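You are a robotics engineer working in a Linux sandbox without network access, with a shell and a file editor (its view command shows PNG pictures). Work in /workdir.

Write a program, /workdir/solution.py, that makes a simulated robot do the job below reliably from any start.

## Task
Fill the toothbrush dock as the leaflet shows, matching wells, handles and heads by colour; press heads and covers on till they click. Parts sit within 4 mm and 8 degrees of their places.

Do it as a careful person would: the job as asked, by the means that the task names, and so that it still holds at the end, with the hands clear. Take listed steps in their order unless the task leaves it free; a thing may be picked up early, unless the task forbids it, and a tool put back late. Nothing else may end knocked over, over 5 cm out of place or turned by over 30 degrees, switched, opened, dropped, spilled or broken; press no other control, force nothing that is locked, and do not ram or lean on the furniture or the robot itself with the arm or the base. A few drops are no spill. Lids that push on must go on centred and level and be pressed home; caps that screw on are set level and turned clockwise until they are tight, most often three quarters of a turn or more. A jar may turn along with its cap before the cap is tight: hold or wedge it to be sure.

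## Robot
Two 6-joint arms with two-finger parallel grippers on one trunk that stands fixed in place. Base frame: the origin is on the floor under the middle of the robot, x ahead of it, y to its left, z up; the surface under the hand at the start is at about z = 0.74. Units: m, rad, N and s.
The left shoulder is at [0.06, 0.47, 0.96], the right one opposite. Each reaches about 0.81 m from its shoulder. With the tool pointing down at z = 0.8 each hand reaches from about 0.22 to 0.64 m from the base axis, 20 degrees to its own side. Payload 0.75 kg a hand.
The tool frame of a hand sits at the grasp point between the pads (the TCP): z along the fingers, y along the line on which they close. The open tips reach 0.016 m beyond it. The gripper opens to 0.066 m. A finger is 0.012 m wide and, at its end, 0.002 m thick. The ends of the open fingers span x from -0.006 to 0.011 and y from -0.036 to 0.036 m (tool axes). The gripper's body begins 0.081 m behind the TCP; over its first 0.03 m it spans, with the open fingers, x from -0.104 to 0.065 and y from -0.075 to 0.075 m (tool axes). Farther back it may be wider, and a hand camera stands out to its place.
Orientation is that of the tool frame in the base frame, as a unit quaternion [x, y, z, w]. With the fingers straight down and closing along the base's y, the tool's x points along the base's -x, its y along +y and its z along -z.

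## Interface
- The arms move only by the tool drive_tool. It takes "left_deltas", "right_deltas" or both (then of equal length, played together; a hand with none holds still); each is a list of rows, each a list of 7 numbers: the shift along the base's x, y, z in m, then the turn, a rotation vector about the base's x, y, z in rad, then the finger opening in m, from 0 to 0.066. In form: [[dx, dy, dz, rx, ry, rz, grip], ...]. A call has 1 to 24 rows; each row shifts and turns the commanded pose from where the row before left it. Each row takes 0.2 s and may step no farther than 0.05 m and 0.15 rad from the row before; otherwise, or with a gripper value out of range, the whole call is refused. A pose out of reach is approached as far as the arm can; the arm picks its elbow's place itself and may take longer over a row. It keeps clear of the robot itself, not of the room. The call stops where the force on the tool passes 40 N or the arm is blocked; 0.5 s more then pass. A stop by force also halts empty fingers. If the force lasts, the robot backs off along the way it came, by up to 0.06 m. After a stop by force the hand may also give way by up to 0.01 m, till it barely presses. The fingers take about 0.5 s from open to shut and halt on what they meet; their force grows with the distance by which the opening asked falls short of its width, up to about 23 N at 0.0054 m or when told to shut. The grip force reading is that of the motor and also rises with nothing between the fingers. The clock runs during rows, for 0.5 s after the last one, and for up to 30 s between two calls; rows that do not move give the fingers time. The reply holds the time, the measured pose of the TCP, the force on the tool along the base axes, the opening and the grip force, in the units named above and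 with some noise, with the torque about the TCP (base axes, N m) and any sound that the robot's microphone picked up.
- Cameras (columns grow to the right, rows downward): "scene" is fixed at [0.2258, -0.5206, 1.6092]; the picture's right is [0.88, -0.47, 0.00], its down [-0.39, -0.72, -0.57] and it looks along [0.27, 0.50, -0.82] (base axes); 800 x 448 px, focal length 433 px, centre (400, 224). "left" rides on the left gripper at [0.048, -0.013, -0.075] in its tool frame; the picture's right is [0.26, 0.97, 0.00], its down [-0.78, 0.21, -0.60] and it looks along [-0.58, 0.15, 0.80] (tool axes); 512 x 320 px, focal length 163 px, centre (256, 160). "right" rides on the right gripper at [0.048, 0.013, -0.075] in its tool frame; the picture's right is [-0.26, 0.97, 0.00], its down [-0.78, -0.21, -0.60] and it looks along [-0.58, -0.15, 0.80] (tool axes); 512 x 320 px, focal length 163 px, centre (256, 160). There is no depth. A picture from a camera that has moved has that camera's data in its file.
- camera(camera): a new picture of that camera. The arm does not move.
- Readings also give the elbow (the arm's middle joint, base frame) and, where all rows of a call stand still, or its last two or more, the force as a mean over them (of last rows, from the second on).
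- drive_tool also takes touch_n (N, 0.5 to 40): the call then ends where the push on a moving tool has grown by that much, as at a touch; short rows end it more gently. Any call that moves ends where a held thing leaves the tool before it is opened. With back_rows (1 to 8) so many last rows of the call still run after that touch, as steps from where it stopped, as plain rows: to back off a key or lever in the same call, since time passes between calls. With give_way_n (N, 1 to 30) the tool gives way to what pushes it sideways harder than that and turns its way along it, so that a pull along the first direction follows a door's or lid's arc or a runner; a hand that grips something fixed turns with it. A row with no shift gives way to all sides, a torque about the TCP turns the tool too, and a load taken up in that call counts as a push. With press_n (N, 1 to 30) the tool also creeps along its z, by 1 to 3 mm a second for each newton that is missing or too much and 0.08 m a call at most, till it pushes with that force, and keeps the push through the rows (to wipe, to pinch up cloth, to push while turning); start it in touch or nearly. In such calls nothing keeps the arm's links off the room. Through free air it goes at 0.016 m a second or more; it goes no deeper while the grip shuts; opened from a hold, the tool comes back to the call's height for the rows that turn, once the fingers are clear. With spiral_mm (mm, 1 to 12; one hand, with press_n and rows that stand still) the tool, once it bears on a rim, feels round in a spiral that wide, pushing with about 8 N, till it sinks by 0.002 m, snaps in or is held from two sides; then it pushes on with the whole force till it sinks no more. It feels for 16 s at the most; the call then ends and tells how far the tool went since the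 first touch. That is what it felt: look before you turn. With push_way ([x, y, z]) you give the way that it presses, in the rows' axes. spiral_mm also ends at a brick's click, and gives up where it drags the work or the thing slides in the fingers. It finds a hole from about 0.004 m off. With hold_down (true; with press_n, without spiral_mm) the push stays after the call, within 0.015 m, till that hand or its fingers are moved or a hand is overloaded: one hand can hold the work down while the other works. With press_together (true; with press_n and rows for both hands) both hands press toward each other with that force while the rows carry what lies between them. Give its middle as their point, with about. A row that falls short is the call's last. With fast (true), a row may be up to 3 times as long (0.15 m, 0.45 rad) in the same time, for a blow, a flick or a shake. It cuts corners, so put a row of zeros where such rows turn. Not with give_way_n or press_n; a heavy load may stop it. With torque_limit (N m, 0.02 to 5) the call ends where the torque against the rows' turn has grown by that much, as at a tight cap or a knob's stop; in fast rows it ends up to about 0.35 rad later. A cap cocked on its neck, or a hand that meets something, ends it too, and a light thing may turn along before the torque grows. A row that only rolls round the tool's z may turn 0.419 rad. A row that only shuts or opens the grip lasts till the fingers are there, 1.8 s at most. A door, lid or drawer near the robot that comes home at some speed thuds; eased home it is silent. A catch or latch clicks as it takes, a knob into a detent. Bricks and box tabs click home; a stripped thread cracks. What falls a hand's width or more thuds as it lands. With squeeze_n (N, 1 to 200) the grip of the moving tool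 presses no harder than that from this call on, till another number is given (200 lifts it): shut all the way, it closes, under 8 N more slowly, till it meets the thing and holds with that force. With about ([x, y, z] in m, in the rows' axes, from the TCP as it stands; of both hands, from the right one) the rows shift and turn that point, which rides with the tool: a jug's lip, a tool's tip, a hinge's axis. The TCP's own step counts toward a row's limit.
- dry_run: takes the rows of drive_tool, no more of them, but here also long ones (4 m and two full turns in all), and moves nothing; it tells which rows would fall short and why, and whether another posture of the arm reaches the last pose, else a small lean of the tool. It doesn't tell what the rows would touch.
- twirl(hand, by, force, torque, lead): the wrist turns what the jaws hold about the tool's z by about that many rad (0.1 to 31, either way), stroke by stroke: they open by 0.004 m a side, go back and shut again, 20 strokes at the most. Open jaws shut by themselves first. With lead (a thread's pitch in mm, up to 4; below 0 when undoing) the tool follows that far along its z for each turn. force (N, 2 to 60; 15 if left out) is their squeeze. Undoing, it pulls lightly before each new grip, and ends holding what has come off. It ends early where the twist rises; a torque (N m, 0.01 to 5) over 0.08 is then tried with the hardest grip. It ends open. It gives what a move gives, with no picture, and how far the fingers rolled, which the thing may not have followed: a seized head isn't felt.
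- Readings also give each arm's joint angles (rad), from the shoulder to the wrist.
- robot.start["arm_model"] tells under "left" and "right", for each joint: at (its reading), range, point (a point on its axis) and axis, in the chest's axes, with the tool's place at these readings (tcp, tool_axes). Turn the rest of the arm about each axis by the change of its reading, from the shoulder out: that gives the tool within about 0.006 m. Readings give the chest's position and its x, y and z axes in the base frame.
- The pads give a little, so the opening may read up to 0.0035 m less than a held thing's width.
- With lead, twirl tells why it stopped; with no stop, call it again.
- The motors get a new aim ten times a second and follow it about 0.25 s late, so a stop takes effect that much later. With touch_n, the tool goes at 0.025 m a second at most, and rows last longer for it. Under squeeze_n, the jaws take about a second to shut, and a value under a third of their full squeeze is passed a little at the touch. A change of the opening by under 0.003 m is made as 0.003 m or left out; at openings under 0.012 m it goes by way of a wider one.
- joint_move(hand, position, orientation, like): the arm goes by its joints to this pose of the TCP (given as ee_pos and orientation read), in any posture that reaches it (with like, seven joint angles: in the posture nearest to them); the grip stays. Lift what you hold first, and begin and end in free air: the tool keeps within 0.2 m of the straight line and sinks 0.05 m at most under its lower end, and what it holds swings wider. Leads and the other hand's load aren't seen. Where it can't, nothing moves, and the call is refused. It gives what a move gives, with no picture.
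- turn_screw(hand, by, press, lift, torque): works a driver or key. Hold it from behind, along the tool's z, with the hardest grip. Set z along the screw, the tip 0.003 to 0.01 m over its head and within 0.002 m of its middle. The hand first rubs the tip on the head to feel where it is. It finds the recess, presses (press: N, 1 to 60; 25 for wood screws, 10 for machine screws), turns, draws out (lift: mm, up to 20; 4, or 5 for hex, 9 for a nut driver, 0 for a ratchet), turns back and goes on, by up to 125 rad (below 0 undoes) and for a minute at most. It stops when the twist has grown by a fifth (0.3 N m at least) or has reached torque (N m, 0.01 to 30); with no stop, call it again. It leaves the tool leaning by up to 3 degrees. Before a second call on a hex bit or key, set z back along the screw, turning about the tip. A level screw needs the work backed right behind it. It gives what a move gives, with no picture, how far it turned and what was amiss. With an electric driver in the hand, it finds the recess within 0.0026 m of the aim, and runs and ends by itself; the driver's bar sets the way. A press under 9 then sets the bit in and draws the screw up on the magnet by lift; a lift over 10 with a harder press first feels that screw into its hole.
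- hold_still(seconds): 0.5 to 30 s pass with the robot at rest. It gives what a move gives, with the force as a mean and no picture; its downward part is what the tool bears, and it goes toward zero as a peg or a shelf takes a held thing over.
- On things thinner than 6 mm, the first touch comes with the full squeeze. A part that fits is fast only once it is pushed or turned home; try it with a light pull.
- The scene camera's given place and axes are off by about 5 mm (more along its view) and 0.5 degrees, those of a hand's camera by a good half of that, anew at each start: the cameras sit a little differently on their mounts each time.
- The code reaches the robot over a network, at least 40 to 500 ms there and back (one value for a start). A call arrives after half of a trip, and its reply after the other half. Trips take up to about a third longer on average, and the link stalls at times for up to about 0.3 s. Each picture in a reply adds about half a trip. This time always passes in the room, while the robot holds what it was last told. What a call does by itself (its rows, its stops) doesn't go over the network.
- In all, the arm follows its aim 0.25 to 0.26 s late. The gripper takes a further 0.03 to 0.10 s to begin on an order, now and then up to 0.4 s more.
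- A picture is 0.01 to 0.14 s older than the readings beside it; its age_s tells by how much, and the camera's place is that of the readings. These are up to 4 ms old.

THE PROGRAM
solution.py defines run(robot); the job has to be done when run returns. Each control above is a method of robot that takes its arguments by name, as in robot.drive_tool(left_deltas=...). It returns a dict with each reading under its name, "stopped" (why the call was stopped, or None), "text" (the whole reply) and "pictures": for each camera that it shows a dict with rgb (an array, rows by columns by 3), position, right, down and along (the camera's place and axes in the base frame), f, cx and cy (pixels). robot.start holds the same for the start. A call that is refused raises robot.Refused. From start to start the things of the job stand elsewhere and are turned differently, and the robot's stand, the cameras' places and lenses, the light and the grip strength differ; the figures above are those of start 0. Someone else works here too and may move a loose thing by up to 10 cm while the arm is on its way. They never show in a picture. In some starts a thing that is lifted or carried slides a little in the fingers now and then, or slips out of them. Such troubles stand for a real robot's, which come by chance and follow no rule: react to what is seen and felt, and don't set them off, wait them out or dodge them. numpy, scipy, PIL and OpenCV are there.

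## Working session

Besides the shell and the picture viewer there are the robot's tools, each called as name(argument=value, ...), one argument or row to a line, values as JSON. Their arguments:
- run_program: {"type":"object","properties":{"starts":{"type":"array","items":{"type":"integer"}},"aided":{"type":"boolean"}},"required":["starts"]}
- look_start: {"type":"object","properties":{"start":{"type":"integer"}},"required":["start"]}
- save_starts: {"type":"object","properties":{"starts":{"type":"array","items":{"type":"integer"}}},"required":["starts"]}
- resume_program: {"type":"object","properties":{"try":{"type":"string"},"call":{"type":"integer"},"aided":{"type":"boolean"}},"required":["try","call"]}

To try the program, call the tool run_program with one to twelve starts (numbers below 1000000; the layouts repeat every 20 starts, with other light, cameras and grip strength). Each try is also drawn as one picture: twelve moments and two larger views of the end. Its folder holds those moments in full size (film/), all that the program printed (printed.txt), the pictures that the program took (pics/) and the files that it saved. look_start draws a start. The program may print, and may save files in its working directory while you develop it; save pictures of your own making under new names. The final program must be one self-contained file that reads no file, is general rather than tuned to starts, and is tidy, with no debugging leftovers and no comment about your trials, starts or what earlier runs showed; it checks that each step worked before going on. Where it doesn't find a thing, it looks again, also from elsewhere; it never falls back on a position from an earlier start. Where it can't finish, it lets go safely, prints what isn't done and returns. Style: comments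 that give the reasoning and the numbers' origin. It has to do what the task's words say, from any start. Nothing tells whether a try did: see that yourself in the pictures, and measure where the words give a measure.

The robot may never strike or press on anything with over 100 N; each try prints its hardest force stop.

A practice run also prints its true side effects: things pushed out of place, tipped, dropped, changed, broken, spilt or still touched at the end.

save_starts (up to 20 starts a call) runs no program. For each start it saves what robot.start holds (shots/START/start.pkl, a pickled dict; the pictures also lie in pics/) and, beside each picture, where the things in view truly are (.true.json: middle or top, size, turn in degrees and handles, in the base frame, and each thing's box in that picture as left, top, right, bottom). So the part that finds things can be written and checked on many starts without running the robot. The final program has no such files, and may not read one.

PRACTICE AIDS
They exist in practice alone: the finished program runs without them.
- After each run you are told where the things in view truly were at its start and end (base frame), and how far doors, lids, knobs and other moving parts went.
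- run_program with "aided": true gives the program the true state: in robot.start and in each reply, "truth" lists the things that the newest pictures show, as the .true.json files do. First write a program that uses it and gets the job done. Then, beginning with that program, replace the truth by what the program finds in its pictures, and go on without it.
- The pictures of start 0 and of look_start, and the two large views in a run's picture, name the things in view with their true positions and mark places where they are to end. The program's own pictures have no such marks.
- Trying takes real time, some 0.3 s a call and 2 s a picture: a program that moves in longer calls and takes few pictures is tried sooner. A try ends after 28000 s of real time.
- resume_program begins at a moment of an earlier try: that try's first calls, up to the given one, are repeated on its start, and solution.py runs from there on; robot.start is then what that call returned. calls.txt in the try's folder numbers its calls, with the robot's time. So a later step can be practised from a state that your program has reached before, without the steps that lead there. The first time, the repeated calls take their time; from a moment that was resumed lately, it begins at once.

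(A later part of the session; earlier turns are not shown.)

```bash
cd /workdir && cat src/a_geometry.py src/b_things.py
```

```text
"""Fill the toothbrush dock: handles, then heads, then covers, then the pump.

The arms' readings are off by millimetres and degrees, so nothing is placed by them alone. One Kalman filter holds the
errors of both arms and all cameras together with the pose of every thing, and each picture refines it by the outlines
that it shows. Each part is looked at again before it is taken, before it is set in, and after it is let go.
Lengths are in m and angles in rad, unless a table says mm or degrees.
"""
import itertools

import cv2
import numpy as np
from scipy import ndimage
from scipy.spatial.transform import Rotation

MM = 0.001
DEG = np.pi / 180
TABLE = 0.74
EYE = np.eye(3)
UP = EYE[2]


class Trouble(Exception):
    """A step did not work out; whoever catches this looks again and plans anew."""


# ---------------------------------------------------------------- geometry

def turn(vector):
    return Rotation.from_rotvec(vector).as_matrix()


def turn_vector(matrix):
    return Rotation.from_matrix(matrix).as_rotvec()


def about(axis, angle):
    """Rotation about coordinate axis 0, 1 or 2; an array of angles gives an array of matrices."""
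    cos, sin = np.cos(angle), np.sin(angle)
    i, j = (axis + 1) % 3, (axis + 2) % 3
    matrix = np.zeros(np.shape(angle) + (3, 3))
    matrix[..., axis, axis] = 1
    matrix[..., i, i] = matrix[..., j, j] = cos
    matrix[..., j, i], matrix[..., i, j] = sin, -sin
    return matrix


def unit(vector):
    return vector / (np.linalg.norm(vector, axis=-1, keepdims=True) + 1e-12)


def swing(start, end):
    """The shortest rotation that takes one direction to another."""
    normal = np.cross(start, end)
    return turn(unit(normal) * np.arctan2(np.linalg.norm(normal), start @ end))


def angle_between(one, other):
    return np.arccos(np.clip(one @ other, -1, 1))


def twists(point, axes):
    """6 x 6: the motions (speed at the base origin, spin) of shifts along three axes and of turns about them."""
    return np.block([[axes, np.cross(point, axes.T).T], [np.zeros((3, 3)), axes]])


# ---------------------------------------------------------------- kinematics

# The arm as robot.start["arm_model"] describes it: waist, shoulder, elbow and a spherical wrist. The right arm mirrors
# the left. The elbow reads STRAIGHT when it is stretched. The model's third joint never moves and is left out.
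SIDE = {"left": -1, "right": 1}
OTHER = {"left": "right", "right": "left"}
SHOULDER = {hand: np.array([0.06, -0.47 * side, 0.96]) for hand, side in SIDE.items()}
UPPER_ARM, FOREARM, HAND, STRAIGHT = 0.3058, 0.3, 0.2, 0.196
JOINT_LOW = np.array([-3.054, -1.815, 0.035, -3.054, -1.833, -3.054])
JOINT_HIGH = np.array([3.054, 1.222, 3.107, 3.054, 2.199, 3.054])
FLANGE = about(1, np.pi / 2)
OPEN = 0.066


def chain(hand, q):
    """Tool position and axes, and a point on and the direction of each joint's axis; q may hold many postures."""
    side, q = SIDE[hand], np.moveaxis(q, -1, 0)
    waist = about(2, side * q[0])
    elbow = SHOULDER[hand] + UPPER_ARM * (waist @ about(1, q[1] + STRAIGHT - np.pi / 2))[..., 0]
    fore = waist @ about(1, q[1] + q[2] - np.pi / 2)
    wrist = elbow + FOREARM * fore[..., 0]
    palm = fore @ about(0, side * q[3]) @ about(1, q[4])
    axes = palm @ about(0, side * q[5]) @ FLANGE
    shoulder = np.broadcast_to(SHOULDER[hand], elbow.shape)
    points = np.stack([shoulder, shoulder, elbow, wrist, wrist, wrist], -2)
    ways = np.stack([side * waist[..., 2], waist[..., 1], waist[..., 1], side * fore[..., 0], palm[..., 1],
                     side * palm[..., 0]], -2)
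    return wrist + HAND * axes[..., 2], axes, points, ways


def jacobian(hand, q):
    """6 x 6: how the tool shifts and turns with each joint."""
    position, _, points, ways = chain(hand, q)
    return np.vstack([np.cross(ways, position - points).T, ways.T])


def solve_joints(hand, position, axes, like=None):
    """Elbow-up joint angles for one pose or many; NaN where out of reach. Of the wrist's two postures it takes the
    one nearer to `like`, or else the one with less roll."""
    side = SIDE[hand]
    reach = position - HAND * axes[..., 2] - SHOULDER[hand]
    cos = ((reach ** 2).sum(-1) - UPPER_ARM ** 2 - FOREARM ** 2) / (2 * UPPER_ARM * FOREARM)
    bend = np.arccos(np.where(np.abs(cos) < 1, cos, np.nan))
    rise = (np.arctan2(reach[..., 2], np.hypot(reach[..., 0], reach[..., 1]))
            + np.arctan2(FOREARM * np.sin(bend), UPPER_ARM + FOREARM * np.cos(bend)))
    heading = np.arctan2(reach[..., 1], reach[..., 0])
    rest = np.swapaxes(about(2, heading) @ about(1, bend - rise), -1, -2) @ axes @ FLANGE.T
    q = np.stack([side * heading, np.pi / 2 - STRAIGHT - rise, bend + STRAIGHT,
                  side * np.arctan2(rest[..., 1, 0], -rest[..., 2, 0]), np.arccos(np.clip(rest[..., 0, 0], -1, 1)),
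                  side * np.arctan2(rest[..., 0, 1], rest[..., 0, 2])], -1)
    flipped = q * [1, 1, 1, 1, -1, 1] - np.sign(q) * [0, 0, 0, np.pi, 0, np.pi]
    like = np.zeros(6) if like is None else like
    cost = [np.abs(option - like)[..., 3::2].sum(-1, keepdims=True) for option in (q, flipped)]
    return np.where(cost[0] <= cost[1], q, flipped)


def refine_joints(hand, q, position, axes, doubt):
    """The joint readings are coarse (0.8 mm at the tool), so they are fitted to a finer reading of the tool's pose.
    `doubt` is that of the joints, the position and the axes."""
    guess = q
    for _ in range(2):
        at, turned = chain(hand, q)[:2]
        scale = np.repeat(doubt[1:], 3)
        rows = np.vstack([jacobian(hand, q) / scale[:, None], np.eye(6) / doubt[0]])
        miss = np.r_[np.r_[position - at, turn_vector(axes @ turned.T)] / scale, (guess - q) / doubt[0]]
        q = q + np.linalg.lstsq(rows, miss, rcond=None)[0]
    return q


def tool_axes(heading, tilt):
    """Fingers tilted from straight down toward a heading, closing level, with the camera on the lower side."""
    return about(2, heading) @ about(1, np.pi - tilt)


def camera_mount(hand):
    """Place and axes (right, down, along) of a hand's camera in its tool frame: the task's figures, to more digits."""
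    side = SIDE[hand]
    along = unit(np.array([-0.5771, -0.1529 * side, 0.8022]))
    right = unit(np.cross(UP, along)) * -1
    return np.array([0.0484, 0.013 * side, -0.0748]), np.stack([right, np.cross(along, right), along], 1)
# ---------------------------------------------------------------- the things

COLOURS = ("blue", "pink", "green", "yellow")

# Profiles of the round parts as measured in close pictures: height (mm), radius (mm), and the look of the stretch that
# begins there. "own" is the part's colour; None has no look that could be told from a background.
PROFILES = {
    "handle": [(0, 0, "own"), (0, 13.15, "own"), (48, 13.5, "own"), (111.7, 12.35, "own"), (111.7, 9.8, "white"),
               (120.5, 9.6, "white"), (120.5, 2, None), (139, 2, None), (139, 0, None)],
    "head": [(0, 0, "own"), (0, 7.3, "own"), (19.5, 7.4, "own"), (29, 5.25, "own"), (38, 3.8, None), (48, 3.6, None),
             (48, 7, None), (68, 7, None), (68, 0, None)],
    "cover": [(0, 0, "white"), (0, 13, "white"), (9, 13, "clear"), (84, 13, "clear"), (84, 0, None)],
    "pump": [(0, 0, "white"), (0, 17, "white"), (20, 17, "red"), (34, 17, None), (46, 17, "white"), (98, 17, "white"),
             (104, 14, "white"), (104, 11.8, "red"), (122, 11.8, "red"), (126, 9, "red"), (126, 0, None)],
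}
# Length, width, height and look of the dock and of the two boards that the parts come on.
BOXES = {"dock": (0.3, 0.08, 0.036, None), "board": (0.2, 0.13, 0.008, "wood")}
# The wells' middles along the dock, the ring painted round the coloured ones (outer, inner radius), and their depth.
WELLS = np.array([-115, -60, -5, 50, 112]) * MM
RING = (23.6 * MM, 16.45 * MM)
WELL_DEPTH = 0.03
# Corners of a finger in the tool frame, y counted from its pad; fitted to the hand cameras' pictures. Each edge is
# (corner, corner, the share of it that is straight, a corner on its inner side).
FINGER_CORNERS = np.array([[9.63, 0.11, 15.71], [-1.47, 0.04, 15.65], [-26.56, 6.96, -54.04], [8.78, 2.65, 13.5],
                           [15.25, 19.1, -20.61]]) * MM
FINGER_EDGES = ((0, 1, np.linspace(0.3, 0.7, 3), 4), (1, 2, np.linspace(0.06, 0.75, 12), 4),
                (3, 4, np.linspace(0.06, 0.6, 10), 2))


class Lathe:
    """A round surface about the z axis through `centre`."""
    CIRCLE = np.c_[np.cos(np.arange(28) * np.pi / 14), np.sin(np.arange(28) * np.pi / 14), np.zeros(28)]

    def __init__(self, profile, colour=None, centre=(0, 0, 0)):
        self.z, self.r = np.array([node[:2] for node in profile]).T * MM
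        self.looks = [colour if node[2] == "own" else node[2] for node in profile]
        self.normals = unit(np.c_[np.diff(self.z), -np.diff(self.r)])
        self.centre = np.array(centre)
        self.cones = [(self.z[i], self.r[i], self.z[i + 1], self.r[i + 1]) for i in range(len(profile) - 1)
                      if self.z[i + 1] > self.z[i]]

    def outline(self, eye):
        """Yields (points, tangents, outward ways, look inside) of each edge that faces the eye."""
        eye = eye - self.centre
        for edge in itertools.chain(self.flanks(eye), self.rims(eye)):
            if edge[3] and len(edge[0]):
                yield (edge[0] + self.centre,) + edge[1:]

    def flanks(self, eye):
        for i in np.nonzero(np.diff(self.z) > 4 * MM)[0]:
            length = self.z[i + 1] - self.z[i]
            slope = (self.r[i + 1] - self.r[i]) / length
            grazing = (self.r[i] + slope * (eye[2] - self.z[i])) / np.hypot(*eye[:2])
            if abs(grazing) < 0.9:
                count = int(np.clip(length / (2.5 * MM), 3, 20))
                rise = np.tile((np.arange(count) + 0.7) / (count + 0.4), 2)[:, None] * length
                angle = np.repeat(np.arctan2(eye[1], eye[0]) + np.array([1, -1]) * np.arccos(grazing), count)
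                out = np.c_[np.cos(angle), np.sin(angle), 0 * angle]
                yield out * (self.r[i] + slope * rise) + UP * (self.z[i] + rise), out * slope + UP, out, self.looks[i]

    def rims(self, eye):
        out = self.CIRCLE
        for i in range(1, len(self.z) - 1):
            points, tangents = out * self.r[i] + UP * self.z[i], np.cross(UP, out)
            (r0, z0), (r1, z1) = self.normals[i - 1:i + 1]
            normals = [out * r0 + UP * z0, out * r1 + UP * z1]
            facing = [(unit(eye - points) * normal).sum(1) for normal in normals]
            looks = self.looks[i - 1:i + 1]
            if r0 * z1 - z0 * r1 > 0.05:
                for side in (0, 1):
                    keep = (facing[side] > 0.1) & (facing[1 - side] < 0)
                    yield points[keep], tangents[keep], (normals[0] + normals[1])[keep], looks[side]
            if looks[0] != looks[1]:
                # Where two looks meet, the edge is sought by the one that is not white.
                side = int(looks[0] in ("white", None))
                way = (out * -z1 + UP * r1) * -1 if side else out * -z0 + UP * r0
                keep = (facing[side] > 0.15) & (facing[1 - side] > 0)
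                if looks[1 - side] or self.normals[i - side, 1] or self.normals[i - 1 + side, 1]:
                    yield points[keep], tangents[keep], way[keep], looks[side]

    def hides(self, eye, points, slack):
        """Which points lie behind this solid, thinned by `slack`, as seen from the eye."""
        eye, rays = eye - self.centre, points - eye
        rise = np.where(np.abs(rays[:, 2]) < 1e-9, 1e-9, rays[:, 2])
        flat, across = (rays[:, :2] ** 2).sum(1), rays[:, :2] @ eye[:2]
        hidden = np.zeros(len(points), bool)
        for z0, r0, z1, r1 in self.cones:
            ends = (z0 + slack - eye[2]) / rise, (z1 - slack - eye[2]) / rise
            first, last = np.maximum(np.minimum(*ends), 0), np.minimum(np.maximum(*ends), 0.997)
            slope = (r1 - r0) / (z1 - z0)
            radius = r0 - slack + slope * (eye[2] - z0)
            a, b = flat - (slope * rise) ** 2, across - radius * slope * rise
            shares = np.stack([first, last, np.clip(-b / np.maximum(a, 1e-12), first, last)])
            hidden |= (last > first) & ((a * shares ** 2 + 2 * b * shares).min(0) + eye[:2] @ eye[:2] < radius ** 2)
        return hidden


class Box:
    """A box that stands on the origin."""

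    def __init__(self, length, width, height, look):
        self.half, self.look = np.array([length, width, height]) / 2, look
        self.centre = UP * height / 2

    def outline(self, eye):
        eye = eye - self.centre
        for along, (one, other) in itertools.product((0, 1), itertools.product((-1, 1), repeat=2)):
            across = 1 - along
            if self.look and (one * eye[across] > self.half[across]) != (other * eye[2] > self.half[2]):
                out = one * EYE[across] + other * UP
                points = self.centre + self.half * (out + np.outer(np.linspace(-0.9, 0.9, 14), EYE[along]))
                yield points, np.tile(EYE[along], (14, 1)), np.tile(out, (14, 1)), self.look

    def hides(self, eye, points, slack):
        rays = points - eye
        rays = np.where(np.abs(rays) < 1e-9, 1e-9, rays)
        ends = [(self.centre + sign * (self.half - slack) - eye) / rays for sign in (-1, 1)]
        return np.maximum(np.minimum(*ends).max(1), 0) < np.minimum(np.maximum(*ends).min(1), 0.997)


def finger_outline(width):
    for mirror in (1, -1):
        corners = (FINGER_CORNERS + [0, width / 2, 0]) * [1, mirror, 1]
        for start, end, shares, inner in FINGER_EDGES:
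            points = corners[start] + np.outer(shares, corners[end] - corners[start])
            yield points, np.tile(corners[end] - corners[start], (len(shares), 1)), points - corners[inner], "dark"


class Thing:
    """Its origin is the middle of its foot (a cover's open end) and its z axis points to its top. The pose is in the
    base frame, or in the tool frame while a hand holds it. The dock's `colour` lists those of its wells."""

    def __init__(self, kind, colour, position, axes):
        self.kind, self.colour, self.position, self.axes = kind, colour, np.array(position, float), axes
        self.hand = None
        self.columns = None
        if kind in BOXES:
            self.solid = Box(*BOXES[kind])
        else:
            self.solid = Lathe(PROFILES[kind], colour)
            self.length, self.radius = self.solid.z.max(), self.solid.r.max()
        self.surfaces = [self.solid]
        if kind == "dock":
            outer, inner = np.array(RING) / MM
            ring = [(0, outer + 3, None), (0, outer, "own"), (0, inner, None), (-5, inner, None)]
            self.surfaces += [Lathe(ring, name, (x, 0, BOXES[kind][2])) for x, name in zip(WELLS, colour)]

    def __str__(self):
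        return f"{self.colour} {self.kind}" if self.colour in COLOURS else self.kind
```

```bash
cd /workdir && cat src/c_vision.py
```

```text
# ---------------------------------------------------------------- pictures

def step(value, softness):
    return 1 / (1 + np.exp(-np.clip(value / softness, -30, 30)))


def tones(rgb):
    """Redness, blueness and brightness as logarithms, so that shade changes only the last."""
    red, green, blue = np.moveaxis(np.log(np.maximum(rgb, 0) + 0.04), -1, 0)
    return red - green, blue - green, (red + green + blue) / 3


# How much a pixel has each look, from its tones relative to the table's grey. The bounds lie midway between the
# measured tones of a look and those of its nearest neighbour (yellow and wood, pink and red, clear and table).
LOOKS = {
    "blue": lambda r, b, light: step(b - r - 0.45, 0.06) * step(b - 0.2, 0.05),
    "pink": lambda r, b, light: step(r - 0.3, 0.05) * step(b - 0.02, 0.04),
    "green": lambda r, b, light: step(-r - 0.22, 0.05) * step(-b - 0.12, 0.05),
    "yellow": lambda r, b, light: step(-b - 0.5 - 3 * np.maximum(r - 0.22, 0), 0.06) * step(r + 0.1, 0.05),
    "red": lambda r, b, light: step(r - 0.6, 0.08) * step(0.12 - b, 0.04) * step(b + 0.35, 0.05),
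    "wood": lambda r, b, light: step(r - 0.15, 0.04) * step(-b - 0.2, 0.04),
    "white": lambda r, b, light: step(light + 0.7, 0.1) * step(0.3 - np.hypot(r - 0.08, b + 0.05), 0.04),
    "clear": lambda r, b, light: step(b - r - 0.09, 0.02) * step(0.5 - b + r, 0.05) * step(light + 0.8, 0.1),
    "dark": lambda r, b, light: step(-0.6 - light, 0.1) * step(0.3 - np.hypot(r, b), 0.05),
    "black": lambda r, b, light: step(-1.35 - light, 0.1) * step(0.3 - np.hypot(r, b), 0.05),
}


GAMMA = 1.6


def given_pose(picture):
    axes = np.stack([picture["right"], picture["down"], picture["along"]], 1)
    return np.array(picture["position"]), turn(turn_vector(axes))


class View:
    """One picture, with the arms' joints and openings at its time. `position` and `axes` are the camera's pose: at
    first as given, then as the model has it."""

    def __init__(self, camera, picture, joints, widths, grey=None):
        self.camera, self.joints, self.widths = camera, dict(joints), dict(widths)
        self.rgb, self.focal = picture["rgb"], picture["f"]
        self.centre = np.array([picture["cx"], picture["cy"]]) - 0.5
        self.position, self.axes = self.given = given_pose(picture)
        self.grey = self.table_colour(grey)
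        self.image = (self.rgb / self.grey).astype(np.float32)

    def table_colour(self, otherwise):
        """The colour of the lit table top, which takes out the camera's cast and the light's."""
        grid = np.mgrid[0.28:0.68:40j, -0.55:0.55:90j].reshape(2, -1).T
        pixels, seen = self.project(np.c_[grid, np.full(len(grid), TABLE)])
        colours = self.rgb[tuple(pixels[seen].astype(int).T[::-1])].astype(float)
        colours = colours[(colours.min(1) > 0.72 * colours.max(1)) & (colours.min(1) > 55)]
        if len(colours) < 40:
            return np.full(3, 170.0) if otherwise is None else otherwise
        return np.median(colours[colours.sum(1) >= np.percentile(colours.sum(1), 40)], 0)

    def project(self, points, border=0):
        """Pixels of points in the base frame, and whether they lie in the picture."""
        local = (points - self.position) @ self.axes
        pixels = self.centre + self.focal * local[..., :2] / np.maximum(local[..., 2:], MM)
        size = np.array(self.rgb.shape[1::-1]) - 1
        return pixels, (local[..., 2] > 0.02) & ((pixels >= border) & (pixels <= size - border)).all(-1)

    def gradient(self, points, normals):
        """How far each point's pixel moves along its normal when the point moves along x, y and z."""
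        local = (points - self.position) @ self.axes
        sloped = np.c_[normals, -(normals * local[:, :2]).sum(1) / local[:, 2]]
        return sloped @ self.axes.T * self.focal / local[:, 2:]

    def find_edges(self, pixels, normals, looks, reach):
        """Searches `reach` pixels to both sides of each point for a step from its look to something else. Gives the
        offset along the normal, whether a step was found, and whether the robot's black is in the way."""
        offsets = np.arange(-2 * np.ceil(reach.max()) - 7, 2 * np.ceil(reach.max()) + 8) / 2
        line = pixels[:, None] + offsets[:, None] * normals[:, None]
        beside = normals[:, None, ::-1] * [-0.8, 0.8]
        colours = sum(cv2.remap(self.image, (line + k * beside).astype(np.float32), None, cv2.INTER_CUBIC,
                                borderMode=cv2.BORDER_REPLICATE) for k in (-1, 0, 1)) / 3
        shades = np.array(tones(colours))
        match = np.zeros(colours.shape[:2])
        for look in set(looks):
            match[looks == look] = LOOKS[look](*shades[:, looks == look])
        black = LOOKS["black"](*shades) * (looks != "dark")[:, None]

        def shifted(values, samples):
            return values[:, 5 + samples:len(offsets) - 5 + samples]

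        # The lens blurs light, not the picture's gamma-coded values; in those a bright thing would seem swollen.
        light = np.maximum(colours, 0) ** GAMMA
        slope = np.linalg.norm(shifted(light, 1) - shifted(light, -1)
                               + (shifted(light, 2) - shifted(light, -2)) / 2, axis=2)
        inside = np.maximum(shifted(match, -3), shifted(match, -4))
        evidence = inside * (1 - np.minimum(shifted(match, 3), shifted(match, 4))) * (1 - shifted(black, 4))
        offsets = offsets[6:-6]
        before, here, after = slope[:, :-2], slope[:, 1:-1], slope[:, 2:]
        near = np.exp(-0.5 * (offsets / reach[:, None]) ** 2) * (np.abs(offsets) <= reach[:, None])
        score = ((here >= before) & (here > after)) * evidence[:, 1:-1] * here ** 0.3 * near
        best = np.arange(len(pixels)), score.argmax(1)
        curve = np.minimum(before[best] - 2 * here[best] + after[best], -1e-9)
        found = (score[best] > 0) & (evidence[:, 1:-1][best] > 0.35)
        middle = black.shape[1] // 2
        blocked = black[:, middle - 4:middle + 5].max(1) > 0.5
        return offsets[best[1]] + found * 0.25 * (before[best] - after[best]) / curve, found, blocked


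# ---------------------------------------------------------------- the model

# Spread of each arm's errors: six joint zeros (the task's 2 to 6 degrees at the tool lie mostly in the wrist), the
# shift and tilt of its foot, and the shift and turn of its camera. Then the scene camera's shift and turn.
ARM_DOUBT = np.r_[0.02, 0.025, 0.025, 0.05, 0.04, 0.05, [4 * MM] * 3, 0.006, 0.006, [3 * MM] * 3, [0.004] * 3]
SCENE_DOUBT = np.r_[[7 * MM] * 3, [0.01] * 3]
CAMERA_COLUMNS = {"left": np.arange(17), "right": np.arange(17, 34), "scene": np.arange(34, 40)}
# An edge is found to 0.1 to 0.2 px, but neighbours err alike, so each counts for less. A whole edge may also seem
# swollen by blur, and a whole picture may be off by what the arm crept since it was taken.
EDGE_DOUBT, SWELL_DOUBT = 0.4, 0.25
PICTURE_DOUBT = np.r_[[0.12 * MM] * 3, [0.0005] * 3]


class Edges:
    """The edge points of one view: `local` in the frame of their `owner`, the index of a thing (-1: the fingers), and
    the line in the picture (`normals`, `distance`) that each was found on."""

    def __init__(self, **columns):
        self.__dict__.update(columns)

    def only(self, keep):
        return Edges(**{name: values[keep] for name, values in self.__dict__.items()})


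class Model:
    """Extended Kalman filter over the errors of arms and cameras and the poses of the things (six columns each)."""

    def __init__(self):
        self.errors = np.zeros(40)
        self.cov = np.diag(np.r_[ARM_DOUBT, ARM_DOUBT, SCENE_DOUBT] ** 2)
        self.things = []

    def add(self, thing, doubt):
        thing.columns = len(self.cov) + np.arange(6)
        self.cov = np.pad(self.cov, (0, 6))
        self.things.append(thing)
        self.loosen(thing, doubt)
        return thing

    def remove(self, thing):
        self.cov = np.delete(np.delete(self.cov, thing.columns, 0), thing.columns, 1)
        self.things.remove(thing)
        for index, other in enumerate(self.things):
            other.columns = len(self.errors) + 6 * index + np.arange(6)

    def loosen(self, thing, doubt):
        """Adds doubt about a thing's shifts and turns, in the frame that its pose is kept in."""
        self.cov[thing.columns, thing.columns] += np.square(doubt)

    def forget(self, thing, which):
        """Makes some of a thing's six coordinates certain at their present values."""
        self.cov[thing.columns[which]] = self.cov[:, thing.columns[which]] = 0

    def true_chain(self, hand, q):
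        """As chain(), but where the arm truly is at these readings."""
        errors = self.errors[CAMERA_COLUMNS[hand]]
        position, axes, points, ways = chain(hand, q + errors[:6])
        tilt = turn([*errors[9:11], 0])
        foot = SHOULDER[hand] + errors[6:9] - tilt @ SHOULDER[hand]
        return foot + position @ tilt.T, tilt @ axes, foot + points @ tilt.T, ways @ tilt.T

    def joints_for(self, hand, position, axes, like=None):
        """The readings at which the tool truly has this pose."""
        errors = self.errors[CAMERA_COLUMNS[hand]]
        tilt = turn([*errors[9:11], 0])
        upright = SHOULDER[hand] + (position - SHOULDER[hand] - errors[6:9]) @ tilt
        return solve_joints(hand, upright, tilt.T @ axes, like) - errors[:6]

    def tool(self, hand, q):
        """Position, axes and twists (how it moves with each column) of a tool; pose() and aim() give the same."""
        position, axes, points, ways = self.true_chain(hand, q)
        motion = np.zeros((6, len(self.cov)))
        motion[:, CAMERA_COLUMNS[hand][:11]] = np.hstack([np.hstack([np.cross(points, ways), ways]).T,
                                                          twists(SHOULDER[hand], EYE)[:, :5]])
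        return position, axes, motion

    def frame(self, hand, joints):
        return self.tool(hand, joints[hand]) if hand else (np.zeros(3), EYE, np.zeros((6, len(self.cov))))

    def pose(self, thing, joints):
        origin, axes, motion = self.frame(thing.hand, joints)
        position = origin + axes @ thing.position
        motion[:, thing.columns] = twists(position, axes)
        return position, axes @ thing.axes, motion

    def aim(self, view):
        """Sets the view's camera pose from the present errors."""
        columns = CAMERA_COLUMNS[view.camera][-6:]
        hand = view.camera if view.camera in SIDE else None
        origin, axes, motion = self.frame(hand, view.joints)
        offset, mount = camera_mount(hand) if hand else view.given
        view.position = origin + axes @ (offset + self.errors[columns[:3]])
        view.axes = axes @ turn(self.errors[columns[3:]]) @ mount
        motion[:, columns] = twists(view.position, axes)
        return view.position, view.axes, motion

    def hand_over(self, thing, hand, joints):
        """From now on the thing rides with this hand, or with none."""
        position, axes, motion = self.pose(thing, joints)
        origin, frame, carried = self.frame(hand, joints)
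        change = np.eye(len(self.cov))
        change[thing.columns] = np.linalg.solve(twists(position, frame), motion - carried)
        self.cov = change @ self.cov @ change.T
        thing.hand, thing.position, thing.axes = hand, (position - origin) @ frame, frame.T @ axes

    def snapshot(self):
        return self.errors, [(thing.position, thing.axes) for thing in self.things]

    def restore(self, snapshot, change):
        self.errors = snapshot[0] + change[:len(self.errors)]
        for thing, (position, axes) in zip(self.things, snapshot[1]):
            thing.position = position + change[thing.columns[:3]]
            thing.axes = turn(change[thing.columns[3:]]) @ axes

    def poses(self, view):
        """The poses of all things at a view's time, and last that of the tool that the camera rides on."""
        own = view.camera if view.camera in SIDE else None
        return [self.pose(thing, view.joints) for thing in self.things] + [self.frame(own, view.joints)]

    def linearise(self, view, edges):
        """Each edge point's pixel, how it moves along its normal with each column, and how with the camera alone."""
        poses, camera = self.poses(view), self.aim(view)[2]
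        points = np.zeros_like(edges.local)
        rows, jitter = np.zeros((len(points), len(self.cov))), np.zeros((len(points), 6))
        for owner in np.unique(edges.owner):
            mine, (position, axes, motion) = edges.owner == owner, poses[owner]
            points[mine] = position + edges.local[mine] @ axes.T
            gradient = view.gradient(points[mine], edges.normals[mine])
            lever = np.c_[gradient, np.cross(points[mine], gradient)]
            rows[mine] = lever @ (motion - camera)
            if owner >= 0 and self.things[owner].hand != view.camera:
                jitter[mine] = lever @ twists(view.position, EYE)
        return view.project(points)[0], rows, jitter

    def hidden(self, view, points, poses, slack=0.4 * MM):
        """Which points some thing hides from the view."""
        hidden = np.zeros(len(points), bool)
        for thing, (position, axes, _) in zip(self.things, poses):
            hidden |= thing.solid.hides((view.position - position) @ axes, (points - position) @ axes, slack)
        return hidden

    def expect(self, view, only):
        """The edge points that the view should show, of all things or of those in `only`."""
        self.aim(view)
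        poses, pieces = self.poses(view), []
        for owner, (thing, (position, axes, _)) in enumerate(zip(self.things, poses)):
            if only is None or thing in only:
                eye = (view.position - position) @ axes
                pieces += [(owner, edge) for surface in thing.surfaces for edge in surface.outline(eye)]
        if view.widths.get(view.camera, 0) > OPEN - MM:
            pieces += [(-1, edge) for edge in finger_outline(view.widths[view.camera])]
        if not pieces:
            return None
        counts = [len(edge[0]) for _, edge in pieces]
        owner = np.repeat([index for index, _ in pieces], counts)
        local, tangents, outward = (np.concatenate([edge[k] for _, edge in pieces]) for k in range(3))
        axes = np.array([pose[1] for pose in poses])[owner]
        points = np.array([pose[0] for pose in poses])[owner] + np.einsum("nij,nj->ni", axes, local)
        pixels, seen = view.project(points, border=4)
        along, out = (view.project(points + 0.1 * MM * np.einsum("nij,nj->ni", axes, unit(way)))[0] - pixels
                      for way in (tangents, outward))
        normals = unit(along[:, ::-1] * [-1, 1])
        across = (normals * out).sum(1)
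        # An edge is of no use where its samples crowd, or where 5 mm of the thing fill less than 1.5 pixels.
        seen &= (np.abs(across) > 0.03) & (np.linalg.norm(along, axis=1) > 0.02)
        seen[seen] &= ~self.hidden(view, points[seen], poses) | (owner[seen] < 0)
        edges = Edges(owner=owner, local=local, normals=normals * np.sign(across)[:, None],
                      group=np.repeat(np.arange(len(pieces)), counts),
                      looks=np.repeat([edge[3] for _, edge in pieces], counts))
        return edges.only(seen) if seen.any() else None

    def measure(self, view, cov, limit, only):
        """Seeks each expected edge as far as its doubt goes, within `limit` pixels."""
        edges = self.expect(view, only)
        if edges is not None:
            pixels, rows, _ = self.linearise(view, edges)
            edges.reach = np.clip(2.5 * np.sqrt(np.abs((rows @ cov * rows).sum(1))), 2, limit)
            edges.offset, edges.found, edges.blocked = view.find_edges(pixels, edges.normals, edges.looks, edges.reach)
            edges.distance = (pixels * edges.normals).sum(1) + edges.offset
        return edges

    def weigh(self, view, edges, change):
        """What one view's edges add to the normal equations, with its swell and jitter eliminated."""
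        pixels, rows, jitter = self.linearise(view, edges)
        miss = edges.distance - (pixels * edges.normals).sum(1)
        scale = np.maximum(edges.reach / 4, EDGE_DOUBT)
        weights = 1 / (scale ** 2 + miss ** 2)
        nuisance = np.c_[jitter * PICTURE_DOUBT, SWELL_DOUBT * (edges.group[:, None] == np.unique(edges.group))]
        both = np.c_[rows, miss + rows @ change]
        mixed = nuisance.T @ (both * weights[:, None])
        inner = nuisance.T @ (nuisance * weights[:, None]) + np.eye(nuisance.shape[1])
        return both.T @ (both * weights[:, None]) - mixed.T @ np.linalg.solve(inner, mixed)

    def support(self, measured):
        """For each thing, how many of its edge points fit, and how many should have."""
        counts = np.zeros((len(self.things) + 1, 2))
        for _, edges in measured:
            fits = edges.found & (np.abs(edges.offset) < 1)
            due = (fits | ~edges.blocked) & (edges.looks != "white")
            np.add.at(counts, edges.owner, np.c_[fits & due, due])
        return dict(zip(self.things, counts))

    def solve(self, measured, start, change):
        """One Gauss-Newton step from the estimate `start` + `change`. Gives the new change and its covariance."""
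        total = np.zeros((len(change) + 1,) * 2)
        for view, edges in measured:
            if len(edges.owner):
                total += self.weigh(view, edges, change)
        cov = np.linalg.solve(np.eye(len(change)) + self.cov @ total[:-1, :-1], self.cov)
        change = cov @ total[:-1, -1]
        self.restore(start, change)
        return change, (cov + cov.T) / 2

    def update(self, views, limits=(12, 6, 3, 2), only=None):
        """Fits everything to the views, searching less far in each round. A thing whose outline is not found is left
        as it was and does not sway the rest. Returns the support of each thing."""
        start, change = self.snapshot(), np.zeros(len(self.cov))
        for limit in (*limits, limits[-1]):
            measured = [(view, self.measure(view, self.cov, limit, only)) for view in views]
            measured = [(view, edges) for view, edges in measured if edges is not None]
            support = self.support(measured)
            doubted = [index for index, (fits, due) in enumerate(support.values())
                       if limit == limits[-1] and fits < max(0.25 * due, 4)]
            measured = [(view, edges.only(edges.found & ~np.isin(edges.owner, doubted))) for view, edges in measured]
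            for _ in range(2):
                change, cov = self.solve(measured, start, change)
        self.cov = cov
        for view in views:
            self.aim(view)
        return support
```

```bash
cd /workdir && cat src/d_search.py src/e_motion.py work/dev.py work/dv.py work/p_survey.py
```

```text
# ---------------------------------------------------------------- finding the things

# The part of the table that the hands can reach, as a grid of cells: rows along x, columns along y.
CELL = 3 * MM
CORNER = np.array([0.24, -0.66])
GRID = (184, 440)
CELLS = CORNER + CELL * np.moveaxis(np.indices(GRID), 0, -1)


def rectify(view, image, height):
    """The picture laid out on the grid at a height; black where the camera does not look."""
    plane = np.array([[0, CELL, CORNER[0]], [CELL, 0, CORNER[1]], [0, 0, height]])
    plane[:, 2] -= view.position
    mapping = np.array([[view.focal, 0, view.centre[0]], [0, view.focal, view.centre[1]], [0, 0, 1]]) @ view.axes.T @ plane
    flat = cv2.warpPerspective(image, mapping, GRID[::-1], flags=cv2.INTER_LINEAR | cv2.WARP_INVERSE_MAP)
    flat[np.add.outer(mapping[2, 1] * np.arange(GRID[0]), mapping[2, 0] * np.arange(GRID[1])) < 0.02 - mapping[2, 2]] = 0
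    return flat


def sample(grid, points):
    """Values of a grid at points (x, y)."""
    return ndimage.map_coordinates(grid, np.moveaxis((points - CORNER) / CELL, -1, 0), order=1)


def shifted_grid(grid, shift):
    """Each cell gets the value that lies `shift` (x, y) from it."""
    move = np.array([[1, 0, -shift[1] / CELL], [0, 1, -shift[0] / CELL]])
    return cv2.warpAffine(grid, move, GRID[::-1])


def peak(grid):
    cell = np.unravel_index(grid.argmax(), GRID)
    return grid[cell], CELLS[cell]


def find_rings(view):
    """The row of coloured rings in one view: its strength, and for each ring seen its colour and middle. The view may
    be some degrees off, so each ring may lie 9 mm from its place in the row."""
    shades = tones(rectify(view, view.image, TABLE + BOXES["dock"][2]))
    radius = CELL * np.hypot(*(np.indices((23, 23)) - 11))
    band, hole, beyond = (np.abs(radius - middle * MM) < half * MM for middle, half in ((20, 3), (0, 11), (30, 3)))
    kernel = band / band.sum() - hole / hole.sum() - beyond / beyond.sum()
    rings = np.array([cv2.filter2D(LOOKS[colour](*shades), -1, kernel) for colour in COLOURS])
    loose = cv2.dilate(np.maximum(rings.max(0), 0), np.ones((5, 5)))
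    rows = []
    for heading in np.arange(0, 180, 4) * DEG:
        slots = np.outer(WELLS[:4] - WELLS[:4].mean(), [np.cos(heading), np.sin(heading)])
        strength, middle = peak(sum(shifted_grid(loose, slot) for slot in slots))
        rows.append((strength, middle + slots))
    strength, slots = max(rows, key=lambda row: row[0])
    found = {}
    for slot in slots:
        near = np.linalg.norm(CELLS - slot, axis=2) < 12 * MM
        (value, middle), colour = max(((peak(ring * near), colour) for ring, colour in zip(rings, COLOURS)),
                                      key=lambda option: option[0][0])
        if value > 0.35:
            found[colour] = middle
    return strength, found


def find_dock(model, views):
    """Finds the dock by its rings, and by their middles takes the coarse errors out of the arms and cameras."""
    for view in views:
        model.aim(view)
    rows = sorted(((*find_rings(view), view) for view in views), key=lambda row: -row[0])
    whole = [rings for _, rings, _ in rows if len(rings) == 4]
    if not whole:
        return None
    # The leaflet shows rings too, but only the dock's lie at the same place in all views.
    middles = np.array([np.mean(list(rings.values()), 0) for rings in whole])
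    best = (np.linalg.norm(middles[:, None] - middles, axis=2) < 0.06).sum(1).argmax()
    colours, spots = list(whole[best]), list(whole[best].values())
    rows = [(view, rings) for _, rings, view in rows
            if len(rings) >= 2 and all(np.linalg.norm(rings[c] - whole[best][c]) < 0.08 for c in rings)]
    # The dock's dark body runs on beyond the rings at the pump's end.
    way, height, darker = unit(spots[3] - spots[0]), TABLE + BOXES["dock"][2], 0
    for view, rings in rows:
        if colours[0] in rings and colours[3] in rings:
            ends = np.array([rings[colours[0]] - 0.06 * way, rings[colours[3]] + 0.06 * way])
            light = sample(rectify(view, view.image, height).mean(2), ends)
            darker += (light[0] - light[1]) * (light.min() > 0)
    if darker < 0:
        colours, way = colours[::-1], -way
    dock = Thing("dock", tuple(colours), [*(middles[best] - way * WELLS[:4].mean()), TABLE],
                 about(2, np.arctan2(way[1], way[0])))
    model.add(dock, [0.03, 0.03, 0, 0, 0, 0.2])
    measured = []
    for view, rings in rows:
        pixels = view.project(np.array([[*middle, height] for middle in rings.values()]))[0]
        local = [[WELLS[colours.index(colour)], 0, BOXES["dock"][2]] for colour in rings]
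        measured.append((view, Edges(owner=np.full(pixels.size, len(model.things) - 1), local=np.repeat(local, 2, 0),
                                     normals=np.tile(np.eye(2), (len(pixels), 1)), distance=pixels.ravel(),
                                     group=np.arange(pixels.size))))
    start, change = model.snapshot(), np.zeros(len(model.cov))
    for reach in (80, 40, 20, 10, 8, 8):
        for _, edges in measured:
            edges.reach = np.full(len(edges.owner), reach)
        change, cov = model.solve(measured, start, change)
    model.cov = cov
    return dock
# ---------------------------------------------------------------- moving the arms

# Each joint sags by SAG times the torque of a kilogram at the elbow, at the wrist and in the hand (rad per kg m), and
# friction stops it short of its command by PLAY and a share of that sag. Fitted to commands and readings; what is left
# is random, about 0.003 rad a joint or 1 mm at the tool.
SAG = np.array([[0, 0, 0], [15, 8, 28], [0, 24, 12], [0, 0, 77], [0, 0, 36], [0, 0, 0]]) * 1e-3
PLAY = np.array([5.2, 2.8, 6.3, 3.7, 3.7, 5.3]) * 1e-3
PLAY_SHARE = np.array([0, 0.51, 0.23, 0.1, 0.1, 0])
ROWS, ROW_SHIFT, ROW_TURN = 24, 0.045, 0.14


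def sag(hand, q):
    _, axes, points, ways = chain(hand, q)
    masses = np.array([points[2], points[3], points[3] + 0.1 * axes[:, 2]])
    return np.einsum("jmk,jk,jm->j", np.cross(masses - points[:, None], -UP), ways, SAG)


def play(hand, q):
    return PLAY + PLAY_SHARE * np.abs(sag(hand, q))


class Rig:
    """The two arms. Poses are given as the joint readings wanted; drive_tool's rows add to the last command, so the
    command is tracked here, as joint angles too."""

    def __init__(self, robot):
        self.robot = robot
        self.joints, self.widths, self.command, self.grey = {}, {}, {}, {}
        self.grip = dict.fromkeys(SIDE, OPEN)
        self.trim = {hand: np.zeros(6) for hand in SIDE}
        self.offset = {hand: np.zeros(3) for hand in SIDE}
        self.note(robot.start)

    def note(self, reply):
        self.reply = reply
        for hand in SIDE:
            axes = Rotation.from_quat(reply[hand + "_orientation"]).as_matrix()
            self.joints[hand] = refine_joints(hand, np.delete(reply[hand + "_joint angles"], 2),
                                              reply[hand + "_ee_pos"] + self.offset[hand], axes, (0.001, 0.2 * MM, 0.0015))
            self.widths[hand] = reply[hand + "_width"]

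    def look(self, *cameras):
        """New views. A hand's picture tells its pose more finely than the readings, whose offset is learnt here."""
        pictures = {camera: self.robot.camera(camera=camera)["pictures"][camera] for camera in cameras}
        for hand in set(cameras) & set(SIDE):
            (position, axes), (offset, mount) = given_pose(pictures[hand]), camera_mount(hand)
            axes = axes @ mount.T
            position = position - axes @ offset
            self.joints[hand] = refine_joints(hand, self.joints[hand], position, axes, (0.01, 0.05 * MM, 1e-4))
            self.offset[hand] += 0.3 * (position - self.reply[hand + "_ee_pos"] - self.offset[hand])
        views = [View(camera, pictures[camera], self.joints, self.widths, self.grey.get(camera)) for camera in cameras]
        self.grey.update({view.camera: view.grey for view in views})
        return views

    def rest(self, hand, q):
        """The command that holds the arm at q with no help from friction, so that it does not creep."""
        return q - sag(hand, q) - self.trim[hand]

    def anchor(self, hand, q):
        """Goes to q by joint_move, which sets the command anew where it is not known."""
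        command = self.rest(hand, q)
        position, axes = chain(hand, command)[:2]
        self.note(self.robot.joint_move(hand=hand, position=position.tolist(),
                                        orientation=Rotation.from_matrix(axes).as_quat().tolist(),
                                        like=np.insert(command, 2, 0).tolist()))
        self.command[hand] = command

    def send(self, hand, commands, **options):
        """Plays joint commands, one a row. Gives the reason if the robot stopped early."""
        for first in range(0, len(commands), ROWS):
            batch = commands[first:first + ROWS]
            positions, axes = chain(hand, np.array([self.command[hand], *batch]))[:2]
            rows = np.c_[np.diff(positions, axis=0), turn_vector(axes[1:] @ np.swapaxes(axes[:-1], 1, 2)),
                         np.full(len(batch), self.grip[hand])]
            self.note(self.robot.drive_tool(**{hand + "_deltas": rows.tolist()}, **options))
            self.command[hand] = batch[-1]
            if self.reply["stopped"]:
                return self.reply["stopped"]
        return None

    def rows_between(self, hand, start, end, pace):
        """Joint angles on the straight way in joint space, at most `pace` times a full row apart."""
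        positions, axes = chain(hand, np.linspace(start, end, 9))[:2]
        turns = turn_vector(axes[1:] @ np.swapaxes(axes[:-1], 1, 2))
        need = max(np.linalg.norm(np.diff(positions, axis=0), axis=1).max() / ROW_SHIFT,
                   np.linalg.norm(turns, axis=1).max() / ROW_TURN, np.abs(end - start).max() / 8 / 0.2)
        return list(np.linspace(start, end, int(8 * need / pace) + 2)[1:])

    def glide(self, hand, path, pace=0.7, learn=True):
        """Follows joint waypoints. Each joint's command leads by its play, and comes back to rest at the end."""
        commands, here = [], self.joints[hand]
        for goal in path:
            lead = play(hand, goal) * np.clip((goal - here) / 0.0008, -1, 1)
            commands += [self.rest(hand, q) + lead for q in self.rows_between(hand, here, goal, pace)]
            here = goal
        # The last row is spread over four, or the arm would swing past its goal.
        last = commands.pop()
        commands += [last + share * ((commands[-1] if commands else self.command[hand]) - last) for share in (0.4, 0.12, 0, 0)]
        commands.append(self.rest(hand, here))
        commands = self.rows_between(hand, self.command[hand], commands[0], 1) + commands[1:]
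        stopped = self.send(hand, commands)
        if learn and not stopped:
            self.trim[hand] += 0.3 * np.clip(self.joints[hand] - here, -0.005, 0.005)
        return stopped

    def fingers(self, hand, width, **options):
        self.grip[hand] = float(np.clip(width, 0, OPEN))
        return self.send(hand, [self.command[hand]], **options)
# ---- dev hooks
import pickle as _pk, time as _time
np.set_printoptions(precision=1,suppress=True,linewidth=200)
LOG=dict(views=[],moves=[],truth={},events=[])
class Spy:
    def __init__(s,robot): s._r=robot; s.start=robot.start; s.Refused=robot.Refused; s.n=0; s.truth=robot.start.get('truth',[])
    def __getattr__(s,k):
        def f(**kw):
            s.n+=1; r=getattr(s._r,k)(**kw)
            if k=='camera':
                s.truth=r.get('truth',[])
                for t in s.truth: LOG['truth'][(t['name'],tuple(t['centre']))]=t
            return r
        return f
_look,_glide=Rig.look,Rig.glide
def _l(s,*c):
    V=_look(s,*c)
    for v in V: LOG['views'].append(dict(camera=v.camera,rgb=v.rgb,f=v.focal,centre=v.centre,given=v.given,joints=v.joints,widths=v.widths,n=s.robot.n,truth=s.robot.truth))
    return V
def _g(s,hand,path,*a,**k):
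    q0=s.joints[hand].copy(); tr=s.trim[hand].copy(); r=_glide(s,hand,path,*a,**k)
    LOG['moves'].append((hand,q0,np.array(path),s.joints[hand].copy(),tr,s.command[hand].copy(),s.robot.n)); return r
Rig.look,Rig.glide=_l,_g
def dump(): _pk.dump(LOG,open('log.pkl','wb'))
"""offline helpers"""
from sol import *
import pickle,sys,time
np.set_printoptions(precision=2,suppress=True,linewidth=200)
def q6(r,h): return np.delete(np.array(r[h+'_joint angles']),2)
def mkview(c,r,p): return View(c,p,{h:q6(r,h) for h in SIDE},{h:r[h+'_width'] for h in SIDE})
def draw(m,v,sc=2,limit=2):
    im=cv2.resize(np.ascontiguousarray(v.rgb[:,:,::-1]),None,fx=sc,fy=sc,interpolation=cv2.INTER_CUBIC)
    e=m.measure(v,m.cov*0,limit,None)
    if e is None: return im
    px=m.linearise(v,e)[0]
    for p,f,o,b,l in zip(px,e.found,e.offset,e.blocked,e.looks):
        c=(0,255,0) if f and abs(o)<.5 else (0,255,255) if f and abs(o)<1 else (255,0,255) if f else (128,128,128) if b or l=='white' else (0,0,255)
        cv2.circle(im,tuple(((p+.5)*sc-.5).round().astype(int).tolist()),1,c,-1)
    return im
def grid(ims,cols=2,f='z.png'):
    h=max(i.shape[0] for i in ims);w=max(i.shape[1] for i in ims)
    ims=[np.pad(i,((0,h-i.shape[0]),(0,w-i.shape[1]),(0,0))) for i in ims]; ims+=[ims[0]*0]*(-len(ims)%cols)
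    cv2.imwrite('/workdir/work/'+f,np.vstack([np.hstack(ims[i:i+cols]) for i in range(0,len(ims),cols)]))
def from_truth(t):
    n=t['name']; c=np.array(t['centre'],float); Z=about(2,t.get('yaw',0)*DEG)
    if n=='toothbrush dock': return Thing('dock',COLOURS,[*c[:2],TABLE],Z)
    if 'board' in n: return Thing('board',None,[*c[:2],TABLE],Z)
    kind=n.split()[-1]
    if kind not in PROFILES: return None
    th=Thing(kind,n.split()[0] if kind in('handle','head') else None,c,Z@about(1,t['tilt']*DEG))
    th.position=c-th.axes[:,2]*th.length/2
    if t['tilt']==0: th.position[2]=t['foot_top_z'][0]
    return th
def side(v,p,R,L,sc=6,w=22):
    """picture on the plane through the axis that faces the camera"""
    a=R[:,2]; e=unit(np.cross(a,v.position-p)); zz,xx=np.mgrid[L/MM+8:-8:-1/sc,-w:w:1/sc]
    px=v.project(p+zz[...,None]*MM*a+xx[...,None]*MM*e)[0].astype(np.float32)
    im=cv2.remap(np.ascontiguousarray(v.rgb[:,:,::-1]),px,None,cv2.INTER_CUBIC)
    for z in range(0,int(L/MM)+8,5):
        y=int((L/MM+8-z)*sc); cv2.line(im,(0,y),(12 if z%10 else 22,y),(0,0,0),1)
        if z%10==0: cv2.putText(im,str(z),(2,y-2),0,.35,(0,0,200),1)
    return im
def load(f):
    L=pickle.load(open(f,'rb')); V=[]; grey={}
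    for d in L['views']:
        p,R=d['given']; v=View(d['camera'],dict(rgb=d['rgb'],f=d['f'],cx=d['centre'][0]+.5,cy=d['centre'][1]+.5,position=p,right=R[:,0],down=R[:,1],along=R[:,2]),d['joints'],d['widths'],grey.get(d['camera']))
        grey[v.camera]=v.grey; v.n=d['n']; v.truth=d['truth']; V.append(v)
    return L,V
import glob
SURV=sorted(glob.glob('/workdir/runs/006*/log.pkl')+glob.glob('/workdir/runs/009*/log.pkl'))
SURVEY=[(0.3,-0.49,0.98,20,15),(0.45,-0.51,0.96,110,0),(0.56,-0.44,0.98,100,-5),(0.56,-0.3,0.98,105,-5),(0.5,-0.25,0.96,35,45),(0.53,-0.21,0.96,-80,-5),(0.46,-0.1,0.96,-70,-5),(0.45,-0.1,1.0,25,35),(0.32,-0.13,0.98,30,-5)]
def stance(h,x,y,z,a,t): s=SIDE[h]; return solve_joints(h,np.array([x,y*s,z]),tool_axes(a*s*DEG,t*DEG))
def run(robot):
    robot=Spy(robot); rig=Rig(robot); rng=np.random.default_rng(int(robot.start['left_ee_pos'][0]*1e4))
    for h in SIDE: rig.anchor(h,stance(h,.27,-.5,1.05,0,10))
    rig.look('scene')
    for h in SIDE:
        for c in SURVEY:
            q=stance(h,*c); r=rig.glide(h,[q]); rig.look(h)
            if r: print(r)
        for k in range(2):
            q=stance(h,*rng.uniform([.35,-.4,1.0,0,20],[.55,-.05,1.03,60,90]))
            if not np.isnan(q).any(): rig.glide(h,[q])
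        rig.glide(h,[stance(h,.27,-.5,1.05,0,10)])
    dump()
```

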